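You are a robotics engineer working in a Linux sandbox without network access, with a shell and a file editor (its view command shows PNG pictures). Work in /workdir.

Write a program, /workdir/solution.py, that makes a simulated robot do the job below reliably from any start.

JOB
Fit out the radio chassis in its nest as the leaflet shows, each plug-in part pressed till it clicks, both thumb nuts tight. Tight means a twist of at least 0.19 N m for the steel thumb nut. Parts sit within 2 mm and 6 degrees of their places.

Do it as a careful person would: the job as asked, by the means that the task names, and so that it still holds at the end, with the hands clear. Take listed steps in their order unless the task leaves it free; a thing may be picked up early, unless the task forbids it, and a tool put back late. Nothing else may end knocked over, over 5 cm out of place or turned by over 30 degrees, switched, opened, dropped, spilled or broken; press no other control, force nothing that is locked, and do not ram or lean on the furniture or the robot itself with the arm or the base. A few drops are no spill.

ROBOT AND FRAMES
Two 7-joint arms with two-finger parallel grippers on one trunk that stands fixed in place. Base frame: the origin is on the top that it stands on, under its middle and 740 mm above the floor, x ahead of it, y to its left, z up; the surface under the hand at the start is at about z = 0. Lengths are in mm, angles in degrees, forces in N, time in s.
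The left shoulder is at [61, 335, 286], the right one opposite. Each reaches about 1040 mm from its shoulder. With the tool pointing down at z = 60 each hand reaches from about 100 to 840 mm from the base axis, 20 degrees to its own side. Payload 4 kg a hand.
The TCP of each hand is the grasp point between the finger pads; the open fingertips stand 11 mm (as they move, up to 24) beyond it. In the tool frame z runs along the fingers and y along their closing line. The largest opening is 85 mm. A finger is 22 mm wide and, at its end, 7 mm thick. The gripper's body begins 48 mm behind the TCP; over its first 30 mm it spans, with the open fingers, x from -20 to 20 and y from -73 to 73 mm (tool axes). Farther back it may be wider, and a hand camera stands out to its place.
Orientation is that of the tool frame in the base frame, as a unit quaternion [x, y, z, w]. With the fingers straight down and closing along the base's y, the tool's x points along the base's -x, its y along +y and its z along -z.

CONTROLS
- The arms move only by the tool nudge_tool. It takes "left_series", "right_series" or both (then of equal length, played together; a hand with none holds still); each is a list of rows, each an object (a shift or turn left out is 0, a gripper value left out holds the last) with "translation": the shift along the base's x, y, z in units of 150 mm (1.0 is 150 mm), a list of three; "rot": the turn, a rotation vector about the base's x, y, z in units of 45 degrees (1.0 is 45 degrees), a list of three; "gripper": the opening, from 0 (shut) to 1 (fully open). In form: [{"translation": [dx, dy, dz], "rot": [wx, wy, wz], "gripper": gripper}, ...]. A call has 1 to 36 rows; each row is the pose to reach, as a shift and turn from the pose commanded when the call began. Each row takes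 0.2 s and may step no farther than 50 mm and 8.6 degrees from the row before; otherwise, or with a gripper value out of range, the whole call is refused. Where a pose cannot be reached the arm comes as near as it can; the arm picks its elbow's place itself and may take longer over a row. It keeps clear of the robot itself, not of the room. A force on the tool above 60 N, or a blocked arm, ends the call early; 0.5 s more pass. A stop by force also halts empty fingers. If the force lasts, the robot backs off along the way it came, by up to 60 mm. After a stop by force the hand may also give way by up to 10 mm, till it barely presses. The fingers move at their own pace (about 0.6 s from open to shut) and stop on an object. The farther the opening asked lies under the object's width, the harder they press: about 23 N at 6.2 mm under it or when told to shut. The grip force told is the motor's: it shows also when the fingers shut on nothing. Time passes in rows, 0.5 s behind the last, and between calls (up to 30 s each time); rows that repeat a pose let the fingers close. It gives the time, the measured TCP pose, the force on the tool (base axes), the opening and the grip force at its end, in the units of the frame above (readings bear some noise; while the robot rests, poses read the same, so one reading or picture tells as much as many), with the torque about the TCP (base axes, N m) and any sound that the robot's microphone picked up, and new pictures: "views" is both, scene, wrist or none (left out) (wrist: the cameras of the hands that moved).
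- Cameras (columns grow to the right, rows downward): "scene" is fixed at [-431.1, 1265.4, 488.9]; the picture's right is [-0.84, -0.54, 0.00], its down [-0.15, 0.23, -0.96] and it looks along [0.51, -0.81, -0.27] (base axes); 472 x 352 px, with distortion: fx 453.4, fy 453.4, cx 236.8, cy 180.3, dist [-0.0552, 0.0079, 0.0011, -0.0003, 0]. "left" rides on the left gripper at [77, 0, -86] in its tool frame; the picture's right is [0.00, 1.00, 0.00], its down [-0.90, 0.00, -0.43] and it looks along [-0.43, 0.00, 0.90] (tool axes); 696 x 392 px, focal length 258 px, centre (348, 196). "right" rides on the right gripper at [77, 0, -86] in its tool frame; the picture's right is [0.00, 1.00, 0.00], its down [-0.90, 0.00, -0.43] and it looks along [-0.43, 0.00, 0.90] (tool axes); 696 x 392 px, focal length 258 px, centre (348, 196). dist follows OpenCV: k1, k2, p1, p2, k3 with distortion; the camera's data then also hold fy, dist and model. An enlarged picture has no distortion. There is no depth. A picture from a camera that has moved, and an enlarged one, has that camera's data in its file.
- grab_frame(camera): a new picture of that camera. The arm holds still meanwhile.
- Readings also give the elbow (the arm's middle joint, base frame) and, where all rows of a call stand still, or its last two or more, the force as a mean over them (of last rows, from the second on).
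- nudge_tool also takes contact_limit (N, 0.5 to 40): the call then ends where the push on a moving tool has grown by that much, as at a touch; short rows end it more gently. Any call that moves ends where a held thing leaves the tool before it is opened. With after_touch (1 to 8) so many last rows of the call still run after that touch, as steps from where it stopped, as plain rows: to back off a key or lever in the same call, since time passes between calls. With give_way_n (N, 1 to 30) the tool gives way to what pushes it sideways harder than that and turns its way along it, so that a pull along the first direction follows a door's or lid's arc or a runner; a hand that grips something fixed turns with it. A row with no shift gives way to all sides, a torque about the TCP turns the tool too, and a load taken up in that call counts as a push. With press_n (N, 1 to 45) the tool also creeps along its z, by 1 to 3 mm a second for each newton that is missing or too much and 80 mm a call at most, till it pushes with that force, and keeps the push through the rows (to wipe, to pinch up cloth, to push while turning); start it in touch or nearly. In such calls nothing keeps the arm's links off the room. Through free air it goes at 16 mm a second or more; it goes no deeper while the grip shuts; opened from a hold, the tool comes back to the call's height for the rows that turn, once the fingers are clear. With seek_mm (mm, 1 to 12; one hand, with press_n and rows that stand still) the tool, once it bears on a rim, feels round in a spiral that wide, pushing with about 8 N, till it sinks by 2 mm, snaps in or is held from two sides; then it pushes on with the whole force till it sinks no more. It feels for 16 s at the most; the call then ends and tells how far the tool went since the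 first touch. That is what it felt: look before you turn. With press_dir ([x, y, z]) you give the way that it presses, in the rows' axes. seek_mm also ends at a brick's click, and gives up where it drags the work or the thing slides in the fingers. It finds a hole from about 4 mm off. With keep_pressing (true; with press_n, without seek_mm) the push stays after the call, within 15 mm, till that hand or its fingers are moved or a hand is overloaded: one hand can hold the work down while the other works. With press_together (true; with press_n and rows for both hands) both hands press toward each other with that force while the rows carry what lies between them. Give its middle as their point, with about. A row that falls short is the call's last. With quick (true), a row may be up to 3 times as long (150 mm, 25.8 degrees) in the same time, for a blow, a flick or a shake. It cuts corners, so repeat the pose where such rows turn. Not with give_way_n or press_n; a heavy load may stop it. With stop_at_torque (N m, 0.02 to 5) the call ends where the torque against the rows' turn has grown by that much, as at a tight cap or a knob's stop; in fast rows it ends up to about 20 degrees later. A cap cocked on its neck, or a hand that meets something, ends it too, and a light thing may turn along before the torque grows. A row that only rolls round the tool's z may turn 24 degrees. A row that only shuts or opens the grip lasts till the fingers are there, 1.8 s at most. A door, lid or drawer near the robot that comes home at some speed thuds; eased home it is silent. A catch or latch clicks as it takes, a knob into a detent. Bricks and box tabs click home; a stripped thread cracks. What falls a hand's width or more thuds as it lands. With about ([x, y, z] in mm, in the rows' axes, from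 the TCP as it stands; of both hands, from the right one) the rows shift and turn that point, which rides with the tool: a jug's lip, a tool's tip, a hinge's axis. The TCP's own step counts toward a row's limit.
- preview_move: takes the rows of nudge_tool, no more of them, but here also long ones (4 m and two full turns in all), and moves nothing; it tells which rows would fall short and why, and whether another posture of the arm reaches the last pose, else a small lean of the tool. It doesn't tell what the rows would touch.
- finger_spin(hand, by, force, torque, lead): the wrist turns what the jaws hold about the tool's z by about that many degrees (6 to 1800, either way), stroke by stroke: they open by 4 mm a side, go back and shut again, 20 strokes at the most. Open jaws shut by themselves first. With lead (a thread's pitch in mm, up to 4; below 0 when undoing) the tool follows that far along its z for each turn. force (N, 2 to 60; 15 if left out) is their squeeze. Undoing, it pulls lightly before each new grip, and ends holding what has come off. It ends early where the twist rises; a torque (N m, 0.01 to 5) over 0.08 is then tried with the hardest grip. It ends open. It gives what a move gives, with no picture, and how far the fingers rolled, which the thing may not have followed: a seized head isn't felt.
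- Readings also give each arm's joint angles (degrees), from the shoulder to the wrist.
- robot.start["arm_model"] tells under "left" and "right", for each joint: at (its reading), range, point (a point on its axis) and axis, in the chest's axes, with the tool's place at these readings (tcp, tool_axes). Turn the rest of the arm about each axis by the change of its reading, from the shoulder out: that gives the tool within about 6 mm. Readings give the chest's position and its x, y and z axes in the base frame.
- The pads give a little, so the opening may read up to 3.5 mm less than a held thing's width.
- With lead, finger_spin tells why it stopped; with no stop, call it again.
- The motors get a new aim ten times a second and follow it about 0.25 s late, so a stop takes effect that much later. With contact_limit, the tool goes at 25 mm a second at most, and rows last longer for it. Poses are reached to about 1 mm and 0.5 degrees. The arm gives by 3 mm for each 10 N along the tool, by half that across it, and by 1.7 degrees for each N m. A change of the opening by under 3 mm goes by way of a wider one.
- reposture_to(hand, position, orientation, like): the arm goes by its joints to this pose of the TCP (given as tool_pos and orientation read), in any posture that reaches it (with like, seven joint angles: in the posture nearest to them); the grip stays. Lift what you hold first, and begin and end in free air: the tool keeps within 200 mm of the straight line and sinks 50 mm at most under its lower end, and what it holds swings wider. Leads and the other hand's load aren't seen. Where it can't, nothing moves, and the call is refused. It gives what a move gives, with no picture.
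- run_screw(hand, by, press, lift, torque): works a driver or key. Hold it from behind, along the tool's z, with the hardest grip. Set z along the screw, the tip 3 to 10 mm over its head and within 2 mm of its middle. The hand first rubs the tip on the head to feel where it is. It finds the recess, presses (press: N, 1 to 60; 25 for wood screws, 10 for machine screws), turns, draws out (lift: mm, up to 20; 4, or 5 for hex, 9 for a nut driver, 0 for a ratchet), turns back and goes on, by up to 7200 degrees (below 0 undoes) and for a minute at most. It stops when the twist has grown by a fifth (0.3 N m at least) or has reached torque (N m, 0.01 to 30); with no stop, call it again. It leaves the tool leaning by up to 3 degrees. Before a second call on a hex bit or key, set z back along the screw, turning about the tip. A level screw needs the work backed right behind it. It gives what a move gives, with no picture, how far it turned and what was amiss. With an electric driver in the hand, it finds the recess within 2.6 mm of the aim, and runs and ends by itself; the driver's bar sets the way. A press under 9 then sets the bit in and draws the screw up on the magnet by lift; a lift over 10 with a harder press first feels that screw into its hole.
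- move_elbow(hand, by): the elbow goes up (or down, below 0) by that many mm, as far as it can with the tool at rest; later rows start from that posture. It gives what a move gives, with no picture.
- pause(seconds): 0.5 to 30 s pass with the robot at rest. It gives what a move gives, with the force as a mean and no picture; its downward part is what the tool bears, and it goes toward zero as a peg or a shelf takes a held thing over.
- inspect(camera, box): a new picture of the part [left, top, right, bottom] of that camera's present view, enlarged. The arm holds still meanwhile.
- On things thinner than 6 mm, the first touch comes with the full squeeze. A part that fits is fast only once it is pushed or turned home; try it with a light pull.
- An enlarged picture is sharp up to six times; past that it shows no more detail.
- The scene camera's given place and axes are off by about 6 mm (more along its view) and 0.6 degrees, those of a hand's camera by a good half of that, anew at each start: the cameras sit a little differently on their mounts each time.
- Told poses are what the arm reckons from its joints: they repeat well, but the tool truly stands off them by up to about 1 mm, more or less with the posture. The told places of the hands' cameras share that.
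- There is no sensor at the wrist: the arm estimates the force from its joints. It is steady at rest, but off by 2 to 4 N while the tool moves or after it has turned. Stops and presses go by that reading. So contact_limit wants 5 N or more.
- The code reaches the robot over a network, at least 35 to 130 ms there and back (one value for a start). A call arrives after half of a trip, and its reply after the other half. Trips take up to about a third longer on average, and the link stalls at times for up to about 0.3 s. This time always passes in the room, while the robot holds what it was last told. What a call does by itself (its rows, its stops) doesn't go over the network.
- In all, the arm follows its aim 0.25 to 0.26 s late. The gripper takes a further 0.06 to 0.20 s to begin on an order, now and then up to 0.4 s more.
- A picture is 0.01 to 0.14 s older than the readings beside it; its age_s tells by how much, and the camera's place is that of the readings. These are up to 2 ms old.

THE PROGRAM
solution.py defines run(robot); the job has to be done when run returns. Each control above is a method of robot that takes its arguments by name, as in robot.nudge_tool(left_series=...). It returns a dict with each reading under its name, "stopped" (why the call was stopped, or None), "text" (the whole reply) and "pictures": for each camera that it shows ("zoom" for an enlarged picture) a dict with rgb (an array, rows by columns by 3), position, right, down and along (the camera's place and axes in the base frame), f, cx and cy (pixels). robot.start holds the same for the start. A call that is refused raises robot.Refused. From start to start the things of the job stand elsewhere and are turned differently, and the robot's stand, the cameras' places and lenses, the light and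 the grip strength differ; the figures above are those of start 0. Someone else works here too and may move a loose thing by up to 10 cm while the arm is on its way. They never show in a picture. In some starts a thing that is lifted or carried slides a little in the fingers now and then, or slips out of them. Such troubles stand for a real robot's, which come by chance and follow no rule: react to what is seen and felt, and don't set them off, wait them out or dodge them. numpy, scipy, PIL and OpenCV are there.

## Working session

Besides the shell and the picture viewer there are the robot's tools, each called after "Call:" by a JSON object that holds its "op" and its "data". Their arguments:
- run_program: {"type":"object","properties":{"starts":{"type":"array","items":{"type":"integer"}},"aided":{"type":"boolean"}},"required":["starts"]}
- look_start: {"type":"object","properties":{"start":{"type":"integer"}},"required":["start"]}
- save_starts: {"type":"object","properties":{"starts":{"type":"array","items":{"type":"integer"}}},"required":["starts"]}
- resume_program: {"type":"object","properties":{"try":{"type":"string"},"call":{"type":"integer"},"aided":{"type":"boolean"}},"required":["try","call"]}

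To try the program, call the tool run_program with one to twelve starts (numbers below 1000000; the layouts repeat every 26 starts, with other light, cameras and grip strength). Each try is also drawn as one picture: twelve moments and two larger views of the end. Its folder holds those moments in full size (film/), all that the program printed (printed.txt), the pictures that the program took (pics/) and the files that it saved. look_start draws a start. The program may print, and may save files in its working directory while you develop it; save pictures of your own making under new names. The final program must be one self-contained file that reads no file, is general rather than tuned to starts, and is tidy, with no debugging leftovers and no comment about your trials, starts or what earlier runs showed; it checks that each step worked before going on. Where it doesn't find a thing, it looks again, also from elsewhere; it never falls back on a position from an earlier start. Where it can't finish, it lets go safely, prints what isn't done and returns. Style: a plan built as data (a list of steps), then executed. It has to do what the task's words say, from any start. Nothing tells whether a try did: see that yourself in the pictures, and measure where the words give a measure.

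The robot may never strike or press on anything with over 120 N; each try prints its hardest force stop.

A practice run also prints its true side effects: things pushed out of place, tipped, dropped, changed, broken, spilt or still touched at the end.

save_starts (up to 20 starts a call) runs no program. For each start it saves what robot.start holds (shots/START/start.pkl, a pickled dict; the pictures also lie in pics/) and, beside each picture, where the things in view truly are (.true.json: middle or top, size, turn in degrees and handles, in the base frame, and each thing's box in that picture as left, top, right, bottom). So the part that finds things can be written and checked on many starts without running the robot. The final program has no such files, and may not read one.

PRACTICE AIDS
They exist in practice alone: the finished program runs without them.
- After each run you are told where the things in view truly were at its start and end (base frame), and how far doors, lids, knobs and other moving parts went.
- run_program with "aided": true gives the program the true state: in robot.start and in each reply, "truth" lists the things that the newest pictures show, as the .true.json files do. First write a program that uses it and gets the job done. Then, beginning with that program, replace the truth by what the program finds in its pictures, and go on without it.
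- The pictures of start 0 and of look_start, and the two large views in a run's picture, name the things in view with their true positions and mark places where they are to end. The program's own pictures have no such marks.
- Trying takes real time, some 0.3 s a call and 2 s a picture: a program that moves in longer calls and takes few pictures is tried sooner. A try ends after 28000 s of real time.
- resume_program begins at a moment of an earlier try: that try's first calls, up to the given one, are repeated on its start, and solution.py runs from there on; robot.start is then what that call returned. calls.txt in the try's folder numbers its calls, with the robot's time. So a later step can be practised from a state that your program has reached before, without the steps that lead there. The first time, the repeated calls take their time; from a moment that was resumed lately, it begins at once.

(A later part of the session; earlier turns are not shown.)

```bash
cd /workdir && sed -n 1680,1960p solution.py
```

```text
    def hide_thing(view, thing):
        for block in thing.kind.blocks:
            view.hide(block_solid(thing.pose, *block).points(), 3)

    @staticmethod
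    def outlook_poses():
        for side, azimuth, reach, roll in itertools.product(SHOULDER, range(-120, 121, 20), (260, 380, 500, 610), (0, 80, -80, 160, -160)):
            yield side, upright_tool(side, *apply(at(*SHOULDER[side][:2], SURVEY_HEIGHT, azimuth), reach * X), roll)

    def covered_from(self, pose):
        """Which cells of the bench the camera would show well from a tool pose."""
        camera = pose @ CAMERA
        local = apply(inverse(camera), self.cells)
        pixels = PICTURE / 2 + FOCAL_LENGTH * local[:, :2] / np.maximum(local[:, 2:], 1)
        covered = ((pixels > 25) & (pixels < [670, 220])).all(1) & steep(camera[:3, 3], self.cells)
        covered[covered] = Space(self.room.uprights()).in_sight(camera[:3, 3], self.cells[covered] + 20 * Z)
        return covered

    def missing(self, kinds):
        """Those of a list of kinds, which may repeat, that are not among the known things."""
        known = [thing.kind for thing in self.room.things]
        return [kind for kind in dict.fromkeys(kinds) if known.count(kind) < kinds.count(kind)]

    def loose(self, kind=None):
        return [thing for thing in self.room.things if not thing.fitted and kind in (None, thing.kind)]

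    def lose(self, thing):
        """Forgets where a thing is."""
        self.room.things.remove(thing)
        self.disturbed.add(thing.kind)
        self.last_place, self.hints = thing.pose[:3, 3], []

    def ups_of(self, kind):
        return kind.ups if kind in self.disturbed else (Z,)

    def locate(self, kind):
        """The loose things of a kind, looked for and examined as far as needed; one that has gone astray comes first."""
        thorough = False
        for _ in range(8):
            if not self.survey([part for part in PARTS if part is kind], self.last_place) and not thorough:
                thorough = True
                if not self.seek_astray(kind):
                    self.mistaken, self.room.things = [], [thing for thing in self.room.things if thing.fitted]
                    self.survey(PARTS)
            if all([self.examine(thing) for thing in self.loose(kind) if thing.certainty < SURE]):
                break
        if not self.loose(kind):
            raise Failure(f"the {kind.name} is nowhere to be seen")
        return [thing for thing in self.loose(kind) if thing.astray] or self.loose(kind)

    def survey(self, kinds, around=None, spread=150.0):
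        """Looks over the bench, first round a place if one is given; tells whether things of all these kinds are then known."""
        interest = np.ones(len(self.cells))
        if around is not None:
            interest = 0.01 + np.exp(-0.5 * (np.linalg.norm((self.cells - around)[:, :2], axis=1) / spread) ** 2)
        outlooks = list(self.outlooks)
        for _ in range(14):
            if not self.missing(kinds):
                break
            station, covered = self.best_outlook(outlooks, interest)
            try:
                arm = self.travel(station)
            except Trouble:
                continue
            arm.rest()
            interest *= np.where(self.scan(arm), 0.01, np.where(covered, 0.4, 1))
        return not self.missing(kinds)

    def best_outlook(self, outlooks, interest):
        """Takes the most telling outlook that can be reached off the list."""
        def worth(outlook):
            side, pose, covered = outlook
            return interest[covered].sum() / (1 + np.abs(joints_for(side, pose) - self.arms[side].joints).max() / 400)

        space = Space(self.room.solids())
        outlooks.sort(key=worth)
        while outlooks:
            side, pose, covered = outlooks.pop()
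            station = station_for(side, [pose], hand_balls(self.arms[side].opening), space)
            if station and station.cost < 8:
                return station, covered
        raise Trouble("there is no place left to look from")

    def sought(self):
        """The kinds that an unknown patch may be: at first the chassis, then those that are not all fitted."""
        fitted = [thing.kind for thing in self.room.things if thing.fitted]
        return [kind for kind in dict.fromkeys(PARTS) if fitted.count(kind) < PARTS.count(kind)] if fitted else self.missing([CHASSIS])

    def scan(self, arm):
        """Looks closely at each unknown patch in view; gives the cells that are then accounted for."""
        view = self.look(arm)
        within, unclear = bench_layer(view, self.room.bench), np.zeros_like(view.hidden)
        while (blob := next(iter(blobs(view, within & (unclear == 0))), None)) is not None:
            pixels = np.argwhere(blob)[:, ::-1]
            whole = ((pixels > 3) & (pixels < PICTURE - 4)).all()
            thing = None
            if whole and steep(view.eye, view.on_plane(pixels.mean(0), 0), 50) and any(could_be(view, kind, pixels) for kind in self.sought()):
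                thing = self.identify(arm, view, blob)
            if thing and self.admit(thing):
                self.hide_thing(view, thing)
            else:
                unclear |= cv2.dilate(blob.astype(np.uint8), np.ones((3, 3)))
        pixels = view.project(self.cells)
        plain = cv2.erode((within & view.bare & (view.hidden == 0)).astype(np.uint8), np.ones((15, 15)))
        bare = view.shows(pixels) & (view.read(plain, pixels) > 0)
        self.seen_bare |= bare
        return (Space(self.room.solids()[3:]).distance(self.cells + 5 * Z) < 0) | bare & steep(view.eye, self.cells)

    def identify(self, arm, view, blob):
        """The thing that a patch shows in an enlarged picture, or None."""
        pixels = np.argwhere(blob)[:, ::-1]
        room = 14 * view.scale(view.on_plane(pixels.mean(0), 0))
        close = self.look(arm, view.on_plane(corners(pixels.min(0) - room, pixels.max(0) + room), 0))
        layer = view.read(cv2.dilate(blob.astype(np.uint8), np.ones((5, 5))), view.project(close.on_plane(close.pixels(), 0))) > 0
        results = [(*recognise(close, kind, layer, up), kind) for kind in self.sought() for up in self.ups_of(kind)]
        results = [(score * shown(close, kind, pose) ** 3, pose, kind) for score, pose, kind in results if score and not any(
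            kind is other and np.linalg.norm(kind.middle(pose) - place) < 15 for other, place in self.mistaken)]
        self.hints += [(score, kind, kind.middle(pose)) for score, pose, kind in results if score > 0.05]
        score, pose, kind = best_of(results + [(0.0, None, None)])
        if kind is CHASSIS or kind in self.disturbed:
            return Thing(kind, pose, min(score, 0.9 * SURE)) if score > POSSIBLE else None
        return Thing(kind, pose, score) if score > LIKELY else None

    def admit(self, thing):
        """Adds a thing to the room; if there would be too many of its kind, it has to outdo the least certain one."""
        if not self.missing([CHASSIS, *PARTS]).count(thing.kind):
            rival = min(self.loose(thing.kind), key=lambda other: other.certainty)
            if rival.certainty >= thing.certainty:
                return False
            self.room.things.remove(rival)
        self.room.things.append(thing)
        return True

    def views_round(self, arms, middle, height, take_view):
        """Views of a point from four sides, with the tool at about that height, by further arms if one gets too few."""
        views = []
        for arm in arms:
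            for roll in sorted((-135, -45, 45, 135), reverse=bool(arm.joints[6] > 0)):
                if station := self.viewpoint(arm.side, middle, height, roll):
                    with contextlib.suppress(Trouble):
                        self.travel(station).grip(85)
                        views.append(take_view(arm))
            if len(views) >= 3:
                break
        return views

    def viewpoint(self, side, middle, height, roll):
        """A station from which the camera sees a point, as nearly from over it as there is room for; or None."""
        space, sight, steps = Space(self.room.solids()), Space(self.room.uprights()), np.linspace(-0.35, 0.35, 5) * height
        shifts = sorted(itertools.product(steps, steps, (height, height + 50)), key=np.linalg.norm)
        leans = [pose_of(turn=lean * at(yaw=yaw)[:3, 0]) for lean in (15, 30) for yaw in range(0, 360, 45)]
        options = [(np.eye(4), shift) for shift in shifts] + [(lean, shift) for lean in leans for shift in shifts[:3]]
        poses = (at(*middle) @ lean @ shifted(upright_tool(side, *middle * [1, 1, 0] + shift, roll) @ at(-10), -middle)
                 for lean, shift in options)
        stations = (station_for(side, [pose], hand_balls(85), space) for pose in poses
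                    if sight.in_sight((pose @ CAMERA)[:3, 3], middle[None]).all())
        return next((station for station in stations if station and station.cost < 10), None)

    def arms_for(self, point):
        """Both arms, first the one that works more easily at a point."""
        return sorted(self.arms.values(), key=lambda arm: abs(np.linalg.norm(point - SHOULDER[arm.side]) - 500))

    def examine(self, thing):
        """Makes sure of what a thing is and which way up it lies; forgets it if it is something else."""
        kind, middle, views = thing.kind, thing.kind.middle(thing.pose), []
        if kind is not BOARD:
            views = self.views_round(self.arms_for(middle), middle, 75, lambda arm: self.look(arm, apply(thing.pose, kind.outer(8)), thing))
        quality, pose = study(views, kind, middle, self.ups_of(kind)) if views else (1.0, thing.pose)
        if quality < CLEAR and kind in self.disturbed:
            raised = [shifted(thing.pose, z * Z) for z in (4, 8, 12)]
            score, leaning = study_astray(views, kind, middle + 4 * Z, self.taken_room(thing), raised)
            if score > max(ASTRAY, quality + 0.1) and (quality < AGREED or kind.propped(leaning)):
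                thing.astray, quality, pose = True, score, leaning
        if quality < AGREED:
            self.room.things.remove(thing)
            self.mistaken.append((kind, middle))
            return False
        thing.pose, thing.certainty = pose, 1.0
        return True

    def taken_room(self, without=None):
        """The space in which a fallen thing cannot lie."""
        return Space(self.room.solids()[:1] + self.room.blocks(without, sockets=False))

    def chassis_round(self):
        """Views of the chassis and its nest from all round."""
        frame = self.chassis.pose[:3, 3] + corners((-140, -140, 0), (140, 140, 65))
        return self.views_round(self.arms_for(frame.mean(0)), frame.mean(0), 170, lambda arm: self.glance(arm, frame))

    def seek_astray(self, kind):
        """Looks for a thing in the chassis, and where it was seen faintly on the bench; tells whether it is found."""
        views, space = self.chassis_round(), self.taken_room()
        places = list(stray_places(views, self.chassis_views, kind, self.chassis.pose[:3, 3], space)[:6]) if views else []
        hints = [place + 4 * Z for _, other, place in sorted(self.hints, key=lambda hint: -hint[0]) if other is kind]
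        for place in places + spread_out(hints, 20)[:4]:
            close = self.views_round(self.arms_for(place), place, place[2] + 75, lambda arm: self.peer(arm, place, max(kind.size) / 2 + 14))
            score, pose = study_astray(close, kind, place, space) if len(close) > 1 else (0.0, None)
            if score > ASTRAY:
                self.room.things.append(Thing(kind, pose, astray=True))
                return True
        return False

    def peer(self, arm, point, radius):
        """A close view of a point, in which the known things that stand before it are marked as of no use."""
        view = self.glance(arm, point + radius * corners(-np.ones(3), np.ones(3)))
        for solid in self.room.blocks():
            if solid.lies_before(point, view.eye):
                view.hide(solid.points(), 0.5)
        return view

    def calibrate(self, arm, chassis):
        """Finds how the camera sits on the hand, and the chassis's exact place, from views of it from all round."""
        frame = apply(chassis.pose, CHASSIS.outer(8))
        views = self.views_round([arm], frame.mean(0), 170, lambda _: self.look(arm, frame, chassis))
        if len(views) < 3:
            raise Trouble("the chassis cannot be seen from enough sides")

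        def fit_from(start):
            def place(x, view):
                return view.pose @ inverse(view.told @ pose_of(start + x[3:6], x[6:9])) @ chassis.pose @ at(x[0], x[1], 0, x[2])

            x, quality = fit(views, CHASSIS.shape, place, (10, 10, 3, 4, 4, 6, 0.5, 0.5, 0.5), (16, 12, 8, 8, 6, 4, 3, 2, 1.5, 1, 0.6, 0.4))
            return quality, pose_of(start + x[3:6], x[6:9]), chassis.pose @ at(x[0], x[1], 0, x[2])

        quality, mount, pose = best_of(fit_from(z * Z) for z in (0, -6, 6))
        if quality < 0.65:
            raise Trouble("the chassis does not show clearly")
        for view in views:
            view.pose = view.told @ mount
        arm.mount, self.silhouettes = mount, []
        chassis.pose = arm.chassis = max((pose, pose @ at(yaw=180)), key=lambda pose: redness(views, apply(pose, RED_PIN)))


# ---------------------------------------------------------------- the job

NUDGES = [(0, 0), (0, 0), (1.3, 0), (-1.3, 0), (0, 1), (0, -1)]     # where to try if a part does not go in
NUT_RISE = 6.6          # a nut rests this far over its seat before it is turned
NUT_GRIP_RISE = 3.0     # fingers that turn it stay this much higher than on a seated nut, clear of the bridge


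class Job(Cell):
    """Carries out the steps of the plan."""

    def __init__(self, robot):
        super().__init__(robot)
        self.board_place = None     # where the board has come to lie, in the chassis's frame
        self.nut_height = None      # how far the nut that is being turned stands over its seat

    def persist(self, action, tries):
        """Repeats an action till it gives a result; after a trouble the hands are freed first."""
        reason = "it takes too many moves"
        for _ in range(tries):
            try:
                if result := action():
                    return result
            except Failure:
                raise
            except Exception as trouble:
                reason = str(trouble)
                self.free_hands()
        raise Failure(reason)

    def prepare(self):
        """Finds the chassis, trues up both cameras on it, and looks for the parts."""
        self.room.things.clear()
        if not self.survey([CHASSIS], self.room.bench[:3, 3], 100):
            raise Trouble("the chassis is nowhere to be seen")
        self.chassis = self.room.things[0]
        self.chassis.fitted = True
        for arm in sorted(self.arms.values(), key=lambda arm: gap(arm.pose, self.chassis.pose)[0]):
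            self.calibrate(arm, self.chassis)
        self.survey(PARTS)
        return True

    def do(self, step):
        """Brings a part into its place, and then makes sure that it holds there."""
        insert, secure = {"lay": (self.lay, self.check_laid), "plug": (self.plug, self.press_home),
                          "screw": (self.start_nut, self.tighten)}[step.action]
        for _ in range(3):
            arm, thing, tool = self.persist(lambda: self.bring(step, insert), 14)
            self.persist(lambda: thing not in self.room.things or secure(arm, thing, tool), 6)
```

```bash
cd /workdir && sed -n 1960,2230p solution.py
```

```text
            self.persist(lambda: thing not in self.room.things or secure(arm, thing, tool), 6)
            if thing in self.room.things:
                break
        else:
            raise Failure(f"the {step.kind.name} does not stay in its place")
        if step.kind is BOARD:
            self.chassis_views = self.chassis_round()

    def bring(self, step, insert):
        """Moves a part once; if that is into its place, gives the arm, the part and the tool's pose there."""
        goal = self.chassis.pose @ at(*step.place)
        transfer = cheapest(self.planner(thing).plan(goal, step.action == "screw", self.free_spots(thing))
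                            for thing in self.locate(step.kind))
        if transfer is IMPOSSIBLE:
            for thing in self.loose(step.kind):
                self.lose(thing)
            raise Trouble(f"the {step.kind.name} is out of reach")
        with self.working_at(transfer.take) as arm:
            self.take(arm, transfer)
        with self.working_at(transfer.leave):
            if not transfer.final:
                return self.set_down(arm, transfer.goal)
            insert(arm, inverse(self.chassis.pose) @ transfer.goal)
        return arm, transfer.thing, transfer.thing.pose @ inverse(arm.held)

    def planner(self, thing):
        return Planner(self.room, thing, self.shunned, {side: arm.joints for side, arm in self.arms.items()})

    def free_spots(self, thing):
        """Places on the bench with room for a thing and the fingers, spread out, those near the chassis first."""
        needed = np.hypot(*thing.kind.size[:2]) / 2 + 25
        taken = self.cells[~self.seen_bare & (np.linalg.norm(self.cells - thing.pose[:3, 3], axis=1) > needed - 15)]
        free = ((cdist(self.cells, taken).min(1, initial=np.inf) > needed - 5) & on_bench(self.room.bench, self.cells, needed + 20)
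                & (Space(self.room.solids(without=thing)[1:]).distance(self.cells + 5 * Z) > needed))
        return spread_out(sorted(self.cells[free], key=lambda cell: np.linalg.norm(cell - self.chassis.pose[:3, 3])), 70)[:20]

    # taking and putting down

    def take(self, arm, transfer):
        """Grips a thing where a close look shows it, and lifts it."""
        thing, kind, grasp = transfer.thing, transfer.thing.kind, transfer.grasp
        thing.pose = transfer.start
        arm.grip(grasp.width + grasp.play)
        view = self.look(arm, apply(thing.pose, kind.outer(10)), without=thing)
        if thing.astray:
            pose, score = refine([view], kind.fallen_shape or kind.shape, thing.pose, (0.7, 0.7, 0.7, 1, 1, 1), (2, 1.4, 1, 0.6))
        else:
            score, pose = find_again(view, kind, thing.pose)
        if score < POSSIBLE:
            self.abandon(transfer, "is no longer where it was")
        moved, thing.pose, tool = max(gap(pose, thing.pose)), pose, pose @ grasp.pose
        if moved > 8:
            thing.certainty = min(score, SURE)
            raise Trouble(f"the {kind.name} has been moved")
        arm.move(way_in(tool))
        if arm.feel(tool, 7, 3):
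            self.abandon(transfer, "leaves no room for the fingers")
        arm.grip(0)
        if abs(arm.opening - grasp.width) > 2.5:
            arm.grip(max(arm.opening + 6, grasp.width + grasp.play))
            self.abandon(transfer, "was not between the fingers")
        miss = inverse(arm.pose) @ tool
        arm.load, arm.held = thing, pose_of(miss[:3, 3] * [1, 0, 1], turn_of(miss) * Y) @ inverse(grasp.pose)
        arm.least_opening = max(0.5 * arm.opening, arm.opening - 4)
        if thing.astray or tilt_of(tool) > 12:
            arm.rise(50 if thing.astray else 22)
        arm.shift(shifted(arm.commanded, (transfer.take.poses[3] - transfer.take.poses[2])[:3, 3] - (arm.commanded - tool)[2, 3] * Z), 25)

    def abandon(self, transfer, reason):
        self.shunned.append(transfer.take)
        self.lose(transfer.thing)
        raise Trouble(f"the {transfer.thing.kind.name} {reason}")

    @staticmethod
    def let_go(arm, pose, fitted):
        """Opens the fingers, bearing down a little so that they do not lift the thing, and draws them off."""
        thing, arm.load = arm.load, None
        thing.pose, thing.fitted, thing.astray = pose, fitted, False
        arm.shift(shifted(arm.commanded, (arm.pose[2, 3] - arm.commanded[2, 3] - 1.0 * fitted) * Z), 25, arm.opening + 6)
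        arm.rise(max(35, CARRY_HEIGHT - pose[2, 3]))

    def set_down(self, arm, goal):
        """Stands the load on the bench."""
        thing, tool = arm.load, goal @ inverse(arm.held)
        arm.move(shifted(tool, 38 * Z))
        if not arm.feel(shifted(tool, 9 * Z), 6, 4):
            arm.feel(shifted(tool, -5 * Z), 6, 1.5)
        height = (arm.pose @ arm.held)[2, 3] - goal[2, 3]
        if height > 9:
            self.seen_bare &= np.linalg.norm(self.cells - goal[:3, 3], axis=1) > 30
            raise Blocked("something is in the way on the bench")
        if thing.astray or not is_upright(thing.pose) or height > 1.5:
            self.disturbed.add(thing.kind)
            thing.certainty = LIKELY
        self.let_go(arm, goal, False)

    def free_hands(self):
        """Raises the hands; a load goes back to where it was taken from, or to a free spot."""
        for arm in sorted(self.arms.values(), key=lambda arm: arm.load is not None):
            for _ in range(6):
                    arm.rest()
                    if arm.dropped:
                        thing, arm.load = arm.load, None
                        thing.pose = arm.pose @ arm.held
                        self.lose(thing)
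                    arm.rise(max(3, 135 - arm.pose[2, 3]))
                    if arm.load:
                        self.put_back(arm)
                    break

    def put_back(self, arm):
        thing, grasp = arm.load, Grasp(inverse(arm.held), arm.opening, arm.load.kind.up_at(arm.load.pose))
        planner = self.planner(thing)
        rests = [at(*spot[:2], 0, yaw) @ thing.kind.resting(grasp.up) for spot in self.free_spots(thing)[:8] for yaw in range(0, 360, 45)]
        leaves = [(rest, planner.leaving(arm.side, rest, grasp)) for rest in (rests if thing.astray else [thing.pose, *rests])]
        transfer = cheapest(Transfer(leave.cost + 10 * (rest is not thing.pose), goal=rest, leave=leave) for rest, leave in leaves if leave)
        if transfer is IMPOSSIBLE:
            raise Trouble("there is no place to put the part down")
        with self.working_at(transfer.leave):
            self.set_down(arm, transfer.goal)

    # fitting

    @staticmethod
    def lower(arm, seat, tool, force, step, firm=True):
        """Goes down toward a tool pose till it meets that force; gives the load's height over its seat."""
        (arm.feel if firm else arm.push)(tool, force, step)
        return (arm.pose @ arm.held)[2, 3] - seat[2, 3]

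    def plug(self, arm, place):
        """Presses the load into its socket, till it clicks or the fingers can press no harder."""
        kind = arm.load.kind
        arm.move(shifted(arm.chassis @ place @ inverse(arm.held), 35 * Z))
        view = arm.picture(apply(arm.pose @ arm.held, kind.outer(25)))
        for thing in self.room.things:
            if thing.fitted and thing.kind not in (BOARD, CHASSIS):
                view.hide(apply(thing.pose, thing.kind.outer()), 1)
        view.hide(apply(arm.pose @ arm.held, kind.outer()), 1.5)
        board, quality = refine([view], BOARD.shape, arm.chassis @ self.board_place, (0.7, 0.7, 0.3, 0.1, 0.1, 0.2), (1.5, 1, 0.6, 0.4))
        seat = board @ at(z=-BOARD_LEVEL) @ place
        for nudge in NUDGES:
            tool = seat @ at(*nudge) @ inverse(arm.held)
            arm.move(shifted(tool, (kind.rim + 2.5) * Z), 12)
            arm.sounds.clear()
            heights = []
            for force in (9, 14, 19, 23):
                heights.append(self.lower(arm, seat, shifted(tool, -9 * Z), force, 1, force < 10) - kind.rim)
                if arm.clicked or force > 20 and heights[0] < -1.1 and heights[-1] < -2.5:
                    if arm.clicked and heights[-1] + kind.rim > 1:
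                        arm.feel(shifted(tool, -9 * Z), 12, 1)
                    return self.let_go(arm, seat, True)
                if force > 10 and heights[-1] > max(-2.0, heights[-2] - 0.7):
                    break
        raise Trouble(f"the {kind.name} does not go into its socket")

    def height_seen(self, arm, thing, guesses):
        """How far a part stands over its seat, by a close look; it counts as lost if it does not show there."""
        view, shape = arm.picture(apply(thing.pose, thing.kind.outer(10))), thing.kind.shape.above(-1 if thing.kind is BRIDGE else thing.kind.rim + 3)
        quality, pose = best_of(refine([view], shape, shifted(thing.pose, z * Z), (0.3, 0.3, 2, 0.01, 0.01, 0.3), (2, 1.4, 1, 0.6, 0.4))[::-1]
                                for z in guesses)
        if quality < POSSIBLE:
            self.lose(thing)
            raise Trouble(f"the {thing.kind.name} is not in its place")
        return pose[2, 3] - thing.pose[2, 3]

    def press_home(self, arm, thing, tool):
        """Unless a part has clicked and shows right down in its socket, presses on its top with the shut fingers."""
        if self.height_seen(arm, thing, (0, 4.5)) < 2 and arm.clicked:
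            return True
        lowest = np.array([-10 * np.sign(round(tool[2, 0], 1)), 0, fingertip(0)])
        touch = shifted(tool, apply(thing.pose, thing.kind.size[2] * Z) - apply(tool, lowest))
        arm.grip(0)
        arm.move(shifted(touch, 12 * Z))
        for force in (12, 18, 24, 32):
            arm.push(shifted(touch, -14 * Z), force, 1)
            height = arm.pose[2, 3] - touch[2, 3]
            if arm.clicked and height < 1.5:
                break
        arm.rise(60)
        if not arm.clicked or height > 1.5:
            raise Trouble(f"the {thing.kind.name} does not click into its socket")
        return True

    def thread_on(self, arm, place, rest, slack):
        """Lowers the load over the studs till it rests at about that height over its place; gives its seat."""
        seat = arm.chassis @ place
        above = STUD_TOP + 3 - seat[2, 3]
        arm.move(shifted(seat @ inverse(arm.held), (above + 5) * Z))
        for nudge in NUDGES:
            tool = seat @ at(*nudge) @ inverse(arm.held)
            arm.move(shifted(tool, above * Z), 12)
            for level, force, step in ((max(rest + 2, above - 10), 6, 1.5), (rest + 2, 7, 3), (rest - 5, 7, 1.5)):
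                height = self.lower(arm, seat, shifted(tool, level * Z), force, step)
                if arm.stopped:
                    break
            if height < rest + slack:
                return seat
        raise Trouble(f"the {arm.load.kind.name} does not go over the studs")

    def lay(self, arm, place):
        self.let_go(arm, self.thread_on(arm, place, 0, 4), True)

    def check_laid(self, arm, thing, tool):
        """Makes sure that a part lies right down, and notes exactly where the board lies."""
        if thing.kind is BOARD:
            view = arm.picture(apply(thing.pose, BOARD.outer(4)))
            pose, quality = refine([view], BOARD.shape, thing.pose, (1, 1, 3, 1, 1, 1), (2, 1.4, 1, 0.6, 0.4))
            place = inverse(arm.chassis) @ pose
            self.board_place, height = at(*place[:2, 3], BOARD_LEVEL, yaw_of(place)), place[2, 3] - BOARD_LEVEL
        else:
            height = self.height_seen(arm, thing, (0, 4.5))
        if height > 2.5:
            raise Trouble(f"the {thing.kind.name} does not lie right down")
        return True

    def start_nut(self, arm, place):
        """Turns a nut onto its thread, bearing down on it, till it holds against a light pull."""
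        seat = self.thread_on(arm, place, NUT_RISE, 2.5)
        for _ in range(3):
            arm.shift(shifted(swung(arm.commanded, seat[:3, 3], -50), -1.5 * Z), 25)
            caught = arm.push(shifted(arm.commanded, 5 * Z), 6, 1)
            if caught:
                arm.load.pose, arm.load.fitted, arm.load, self.nut_height = seat, True, None, NUT_RISE
                return
            arm.feel(shifted(arm.commanded, -8 * Z), 7, 1.5)
        raise Trouble("the thumb nut does not catch its thread")

    def spin(self, arm, thing, tool, by, torque):
        """Turns a nut by up to that angle; tells whether it is then right down, and has held against that torque."""
        level = max(self.nut_height, NUT_GRIP_RISE)
        grip = shifted(swung(tool, tool[:3, 3], yaw_of(arm.pose) - yaw_of(tool)), level * Z)
        if arm.pose[2, 3] > grip[2, 3] + 15:
            arm.move(shifted(grip, 15 * Z))
        arm.feel(grip, 8, 2)
        lead = float(np.clip((level - NUT_GRIP_RISE) * 360 / by, 0.01, 1))
        reply = arm.call("finger_spin", hand=arm.side, by=by, force=15, torque=torque, lead=lead)
        arm.aim = arm.reading
        if arm.opening < NUT.size[0] + 5:
            arm.grip(NUT.size[0] + 9)
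        self.nut_height = np.clip(self.height_seen(arm, thing, (0, 3, 6)), 0, NUT_RISE)
        return "torque asked" in reply["text"] and self.nut_height < 1.5

    def tighten(self, arm, thing, tool):
        """Turns a nut down till the twist rises, then tries it with a twist well over what counts as tight."""
        if not any(self.spin(arm, thing, tool, 720, 0.22) for _ in range(7)):
            raise Trouble("the thumb nut does not go down")
        if not any(self.spin(arm, thing, tool, 120, torque) for torque in (0.3, 0.26, 0.22)):
            raise Trouble("the thumb nut does not get tight")
        arm.rise(40)
        return True


def run(robot):
    """Works through the plan; if a step cannot be done, lets go safely and tells what is left."""
    job, left = None, list(PLAN)
    try:
        job = Job(robot)
        job.persist(job.prepare, 3)
        while left:
            job.do(left[0])
            left.pop(0)
    except Exception as reason:
        print(f"Stopped: {reason}. Not done: " + "; ".join(step.title for step in left))
    if job:
        job.free_hands()
    if not left:
        print("All parts are fitted and both thumb nuts are tight.")
```

```bash
cd /workdir && which black autopep8 yapf; python3 -c "import pyflakes" ; awk 'length>120 {print FILENAME":"FNR": "length}' src/*.py | awk -F': ' '{print $2}' | sort -n | uniq -c | tr '\n' ' '; echo; grep -n "# dev" src/j_job.py | cut -c1-170 | head -40; grep -h -i "board" runs/033_start20[89]/log.txt | head -12 | cut -c1-200
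```

```text
      5 121       6 122       7 123       3 124       5 125       4 126       4 127       4 128       2 129       4 130       3 131       1 132       3 133       2 134       2 135       1 136       2 137       3 138       2 139       4 140       1 141       2 142       1 143       1 144       1 146       1 150       1 152       1 163       1 170       1 190       1 270 
28:                note("TROUBLE", trouble, "" if isinstance(trouble, Trouble) else "BUG " + traceback.format_exc())  # dev
43:        keep("room", (self.room.bench, self.room.leaflet, [(t.kind.name, t.pose) for t in self.room.things], self.cells, self.seen_bare))  # dev
69:        note("STEP", step.title, transfer.take.side, "pitch", round(tilt_of(transfer.take.poses[0])), round(tilt_of(transfer.leave.poses[0])), "cost", round(transfer.c
101:        note("hover", kind.name, score, filled(view, kind, pose), (pose - thing.pose)[:3, 3], gap(pose, thing.pose)[1])  # dev
102:        keep("hover", (view, kind.name, thing.pose, pose))  # dev
143:        note("set down", height)  # dev
196:        note("board", (inverse(arm.chassis @ self.board_place) @ board)[:3, 3], quality)  # dev
205:                note("plug", nudge, force, round(heights[-1] + kind.rim, 1), (inverse(seat) @ arm.pose @ arm.held)[:2, 3], arm.sounds)  # dev
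219:        note("seated", thing.kind.name, pose[2, 3] - thing.pose[2, 3], quality, arm.sounds)  # dev
220:        keep("seated", (view, thing.kind.name, thing.pose))  # dev
237:            note("PRESS", force, height, arm.sounds)  # dev
257:            note("thread on", nudge, round(height, 1), (inverse(seat) @ arm.pose @ arm.held)[:2, 3])  # dev
271:            note("board seated", place[:3, 3], turn_of(place), quality)  # dev
285:            note("nut caught", caught, (arm.pose @ arm.held)[2, 3] - seat[2, 3], arm.joints[6])  # dev
302:        note("spun", arm.pose[:3, 3] - tool[:3, 3], [l for l in reply["text"].split("\n") if not l.startswith(("left", "right", "chest", "t:"))])  # dev
328:        note("END", traceback.format_exc())  # dev
[112 #58] STEP board onto the studs, red ring over the red pin left pitch 8 8 cost 15 final True [275.31 348.58  13.07] [0. 0. 1.]
[129 #61] hover green main board 0.5411407922290987 0.8378378378378378 [-0.02  0.33 -0.61] 0.2926764642156115
[154 #75] board seated [ 0.59 -0.23 20.66] [-0.29 -0.08 -0.11] 0.7258773332366901
[203 #99] board [-0.83 -0.12  0.1 ] 0.8179528613881837
[273 #135] board [-0.34 -0.02  0.32] 0.9442496226884621
[311 #155] board [-1.08  0.84  0.13] 0.7585131589794707
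[346 #174] board [-1.08  0.38  0.49] 0.7012843083542043
[406 #205] board [-0.81  0.68  0.34] 0.8216689416800095
[482 #242] board [-1.08  0.4   0.31] 0.9562910633632189
[583 #290] board [-1.13  0.28  0.46] 0.6128876678446126
[611 #306] board [-1.33  0.31  0.39] 0.869095673971111
[646 #325] board [-0.89  0.88  0.2 ] 0.9015403871588246which: no black in (/usr/local/sbin:/usr/local/bin:/usr/sbin:/usr/bin:/sbin:/bin)
which: no autopep8 in (/usr/local/sbin:/usr/local/bin:/usr/sbin:/usr/bin:/sbin:/bin)
which: no yapf in (/usr/local/sbin:/usr/local/bin:/usr/sbin:/usr/bin:/sbin:/bin)
Traceback (most recent call last):
  File "<string>", line 1, in <module>
    import pyflakes
ModuleNotFoundError: No module named 'pyflakes'
```

```bash
cd /workdir && cat runs/*/log.txt | grep "board seated" | awk '{print $NF}' | sort -n | awk '{a[NR]=$1} END {print NR, a[1],a[2],a[3],a[int(NR/2)],a[NR]}'; cat runs/03*/log.txt | grep "\] board \[" | awk '{print $NF}' | sort -n | awk '{a[NR]=$1} END {print NR, a[1],a[2],a[3],a[int(NR/2)],a[NR]}'; awk 'length>120 && !/# dev$/ {print FILENAME":"FNR": "$0}' src/*.py
```

```text
74 0.7024664574429553 0.7137996185214842 0.7161168413382158 0.7762517516494007 0.8368663199689548
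395 0.48240691396599683 0.49879865784900246 0.505132088839574 0.8064176347086638 0.9970612599769322
src/b_shape.py:60:         return self.block(x, y, 0.92 * diameter, 0.38 * diameter, low, high).block(x, y, 0.38 * diameter, 0.92 * diameter, low, high)
src/c_fit.py:40:         small = cv2.resize(view.soft, None, fx=1 / shrink, fy=1 / shrink, interpolation=cv2.INTER_AREA) @ np.float32(CONTRAST)
src/c_fit.py:42:         slopes = np.stack([np.linalg.norm(across * np.cos(a) + down * np.sin(a), axis=2) for a in np.arange(8) * np.pi / 8])
src/d_parts.py:32:         return corners((-length / 2 - margin, -width / 2 - margin, 0), (length / 2 + margin, width / 2 + margin, height))
src/d_parts.py:93: WIRELESS = Kind("blue wireless module", (28, 13, 30), (-0.41, 0.72, -0.42), tips=16, marks=((0, 0, 22.5, 14, 17.2, 24.3),))
src/d_parts.py:96: SINK = Kind("black heat sink", (40, 20, 26), (-0.07, 0.19, -1.4), tips=12, fallen_shape=finned_shape(), marks=((0, 0, 36, 21, 9, 27),))
src/e_body.py:67:         balls += [(x, s * (half + out), tip - up, r) for x in (-6, 6) for out, up, r in ((5, 30, 6), (9, 41, 8), (22, 52, 10))]
src/e_body.py:72:     """Points in the room that the fingers' ends pass through as they close from an opening to a width, in the tool frame."""
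src/e_body.py:153: TRUNK += [Solid(at(0, 0, 0), (0, 0, 36), 50, 7), Solid(at(-5, 0, 97), (75, 28, 10), 0, 7), Solid(at(-78, 0, 102), (14, 14, 0), 20, 6),
src/f_ways.py:34:             crowded = np.maximum(0, 1 - clear / np.clip(balls[0, :, 3], 3, 25)) ** 2 * np.clip(balls[0, :, 3] / 2, 1, 10)
src/f_ways.py:58:     """Postures that lead an arm to the goal by plain joint moves, all clear of the space and low with a load; or None."""
src/f_ways.py:73:                 and all((space.clearance(body_balls(side, rows, hand)) >= needed).all() for rows in (joints[::-4], joints)))
src/f_ways.py:101:             heapq.heappush(queue, (length + lengths[path[-1], k] + lengths[k, 1], length + lengths[path[-1], k], path + (k,)))
src/f_ways.py:106:     """Grows random trees from the first two of some postures toward the others; gives a chain that joins them, or None."""
src/f_ways.py:155:     """Grasps along a direction in the thing, first those that get most hold while the fingertips clear the bench in two rests."""
src/f_ways.py:159:     face = np.array(list(itertools.product(*[[0] if closing[k] else np.linspace(-h, h, 21) for k, h in enumerate(half)])))
src/f_ways.py:161:     clear = np.all([(middle + tips + end * across) @ up >= (kind.hull @ up).min() + 1.3 for end in (11, -11) for up in ups], 0)
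src/f_ways.py:162:     beside, behind = (face @ across)[None] - (tips @ across)[:, None], (tips @ approach)[:, None] - (face @ approach)[None]
src/f_ways.py:167:         yield Grasp(shifted(turned, middle + tips[k] - fingertip(width) * approach), width, ups[1], 1 / max(0.001, hold[k]))
src/f_ways.py:173:     return [grasps_across(kind, closing, apply(pose_of(turn=pitch * closing), -up), (up, up)) for closing in closings for pitch in pitches]
src/f_ways.py:181:         return [grasp_from_above(kind, turn, pitch, kind.rim if kind.size[0] > 60 else 0.5) for pitch in pitches for turn in turns]
src/f_ways.py:211:                     grasps.append(replace(grasp, price=3 * grasp.price + 0.1 * (12 - play) ** 2 + 0.2 * tilts + 10 * abs(tool[2, 1])))
src/f_ways.py:268:         """The station for putting down: the pose over the goal and the one at it, with room to turn a nut if need be."""
src/f_ways.py:273:             station.cost += 3 * max(0, 10 - self.space.clearance(body_balls(side, joints, station.hand[:5]))[:, ARM_BALLS:].min())
src/f_ways.py:281:             grasps = {turn: grasp_from_above(kind, turn, pitch, kind.rim) for turn in range(0, 360, min(180, kind.symmetry))}
src/f_ways.py:299:         lifts = sorted((self.easiest_lift(self.thing.pose, grasps, [side]) for side in SHOULDER), key=lambda lift: lift.cost)
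src/f_ways.py:312:                     cost = price + takes[a].cost + leaves[b].cost + travel_price(takes[a].joints[-1], leaves[b].joints[0])
src/f_ways.py:313:                     best = cheapest([best, Transfer(cost, self.thing, pose, grasps[a], takes[a], goal @ at(yaw=b - a), leaves[b], True)])
src/f_ways.py:318:         likes = [pose @ at(yaw=turn) for turn in range(0, 360, self.kind.symmetry)] if pose[2, 2] < -0.9 and not self.thing.astray else [pose]
src/f_ways.py:332:                 cost = lift.cost + leave.cost + travel_price(lift.take.joints[-1], leave.joints[0]) + self.next_lift(rest).cost
src/g_sight.py:19:     return np.where(view.shows(pixels) & ((points - view.eye) @ view.pose[:3, 2] > 50), view.read(view.bare, pixels) * 2 - 1, 0)
src/g_sight.py:32:         sums = cv2.boxFilter(turned, -1, (BENCH_SIZE[::-1] // 10 + 1).astype(int), normalize=False, borderType=cv2.BORDER_CONSTANT)
src/g_sight.py:56:     guesses = [bench @ at(*guess) for guess in itertools.product(range(180, 321, 8), range(-300, 301, 10), [0], range(-108, -71, 3))]
src/g_sight.py:91:     return ((resemblance(view.read(view.tints, pixels), kind) > 0.1) & ~view.read(view.bare, pixels)).mean() if len(pixels) > 40 else 0.0
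src/g_sight.py:152:     return best_of(judge(view, kind, guess, 2 * step) for guess in search([view], kind.shape_at(rest), guesses, radius, step)[:4])
src/g_sight.py:227:         pixels, alike = view.project(grid), np.minimum(1, 3 * resemblance(view.tints, kind)) * (~view.bare & novelty(view, earlier))
src/g_sight.py:238:     """The (score, pose) for a thing that lies anyhow near a guess: by its edges, its colour and the room that is free for it."""
src/g_sight.py:243:     x, quality = fit(views, kind.fallen_shape or kind.shape, place, (5, 5, 5, 13, 13, 0.01 if kind.round else 13), reaches)
src/g_sight.py:256:     """The best (score, pose) for a thing that lies anyhow at about a point, by views from several sides; hunches are poses to try too."""
src/g_sight.py:261:     turns = [lean @ at(yaw=yaw) @ kind.resting(up) for up in kind.ups if up[2] > -1 or kind.fallen_shape for lean in leans
src/g_sight.py:282:     count, labels, stats, middles = cv2.connectedComponentsWithStats(cv2.morphologyEx(odd, cv2.MORPH_CLOSE, np.ones((3, 3))))
src/g_sight.py:295:     return sum(view.read(view.tints, view.project(spots))[:, 0].max() for view in views if view.shows(view.project(point)))
src/h_arm.py:141:             box = np.r_[np.minimum(pixels.min(0), PICTURE - 16), np.maximum(pixels.max(0), pixels.min(0) + 16).clip(0, PICTURE)]
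src/i_cell.py:97:         """Takes an idle arm to a posture on its own side, that far or more from some balls, unless it is there already."""
src/i_cell.py:152:         for side, azimuth, reach, roll in itertools.product(SHOULDER, range(-120, 121, 20), (260, 380, 500, 610), (0, 80, -80, 160, -160)):
src/i_cell.py:182:         """The loose things of a kind, looked for and examined as far as needed; one that has gone astray comes first."""
src/i_cell.py:197:         """Looks over the bench, first round a place if one is given; tells whether things of all these kinds are then known."""
src/i_cell.py:232:         return [kind for kind in dict.fromkeys(PARTS) if fitted.count(kind) < PARTS.count(kind)] if fitted else self.missing([CHASSIS])
src/i_cell.py:242:             if whole and steep(view.eye, view.on_plane(pixels.mean(0), 0), 50) and any(could_be(view, kind, pixels) for kind in self.sought()):
src/i_cell.py:260:         layer = view.read(cv2.dilate(blob.astype(np.uint8), np.ones((5, 5))), view.project(close.on_plane(close.pixels(), 0))) > 0
src/i_cell.py:262:         results = [(score * shown(close, kind, pose) ** 3, pose, kind) for score, pose, kind in results if score and not any(
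src/i_cell.py:297:         space, sight, steps = Space(self.room.solids()), Space(self.room.uprights()), np.linspace(-0.35, 0.35, 5) * height
src/i_cell.py:315:             views = self.views_round(self.arms_for(middle), middle, 75, lambda arm: self.look(arm, apply(thing.pose, kind.outer(8)), thing))
src/i_cell.py:344:         places = list(stray_places(views, self.chassis_views, kind, self.chassis.pose[:3, 3], space)[:6]) if views else []
src/i_cell.py:348:             close = self.views_round(self.arms_for(place), place, place[2] + 75, lambda arm: self.peer(arm, place, max(kind.size) / 2 + 14))
src/i_cell.py:374:                 return view.pose @ inverse(view.told @ pose_of(start + x[3:6], x[6:9])) @ chassis.pose @ at(x[0], x[1], 0, x[2])
src/i_cell.py:376:             x, quality = fit(views, CHASSIS.shape, place, (10, 10, 3, 4, 4, 6, 0.5, 0.5, 0.5), (16, 12, 8, 8, 6, 4, 3, 2, 1.5, 1, 0.6, 0.4))
src/i_cell.py:386:         chassis.pose = arm.chassis = max((pose, pose @ at(yaw=180)), key=lambda pose: redness(views, apply(pose, RED_PIN)))
src/j_job.py:85:         free = ((cdist(self.cells, taken).min(1, initial=np.inf) > needed - 5) & on_bench(self.room.bench, self.cells, needed + 20)
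src/j_job.py:87:         return spread_out(sorted(self.cells[free], key=lambda cell: np.linalg.norm(cell - self.chassis.pose[:3, 3])), 70)[:20]
src/j_job.py:98:             pose, score = refine([view], kind.fallen_shape or kind.shape, thing.pose, (0.7, 0.7, 0.7, 1, 1, 1), (2, 1.4, 1, 0.6))
src/j_job.py:121:         arm.shift(shifted(arm.commanded, (transfer.take.poses[3] - transfer.take.poses[2])[:3, 3] - (arm.commanded - tool)[2, 3] * Z), 25)
src/j_job.py:133:         arm.shift(shifted(arm.commanded, (arm.pose[2, 3] - arm.commanded[2, 3] - 1.0 * fitted) * Z), 25, arm.opening + 6)
src/j_job.py:170:         rests = [at(*spot[:2], 0, yaw) @ thing.kind.resting(grasp.up) for spot in self.free_spots(thing)[:8] for yaw in range(0, 360, 45)]
src/j_job.py:171:         leaves = [(rest, planner.leaving(arm.side, rest, grasp)) for rest in (rests if thing.astray else [thing.pose, *rests])]
src/j_job.py:172:         transfer = cheapest(Transfer(leave.cost + 10 * (rest is not thing.pose), goal=rest, leave=leave) for rest, leave in leaves if leave)
src/j_job.py:195:         board, quality = refine([view], BOARD.shape, arm.chassis @ self.board_place, (0.7, 0.7, 0.3, 0.1, 0.1, 0.2), (1.5, 1, 0.6, 0.4))
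src/j_job.py:216:         view, shape = arm.picture(apply(thing.pose, thing.kind.outer(10))), thing.kind.shape.above(-1 if thing.kind is BRIDGE else thing.kind.rim + 3)
src/j_job.py:217:         quality, pose = best_of(refine([view], shape, shifted(thing.pose, z * Z), (0.3, 0.3, 2, 0.01, 0.01, 0.3), (2, 1.4, 1, 0.6, 0.4))[::-1]
```

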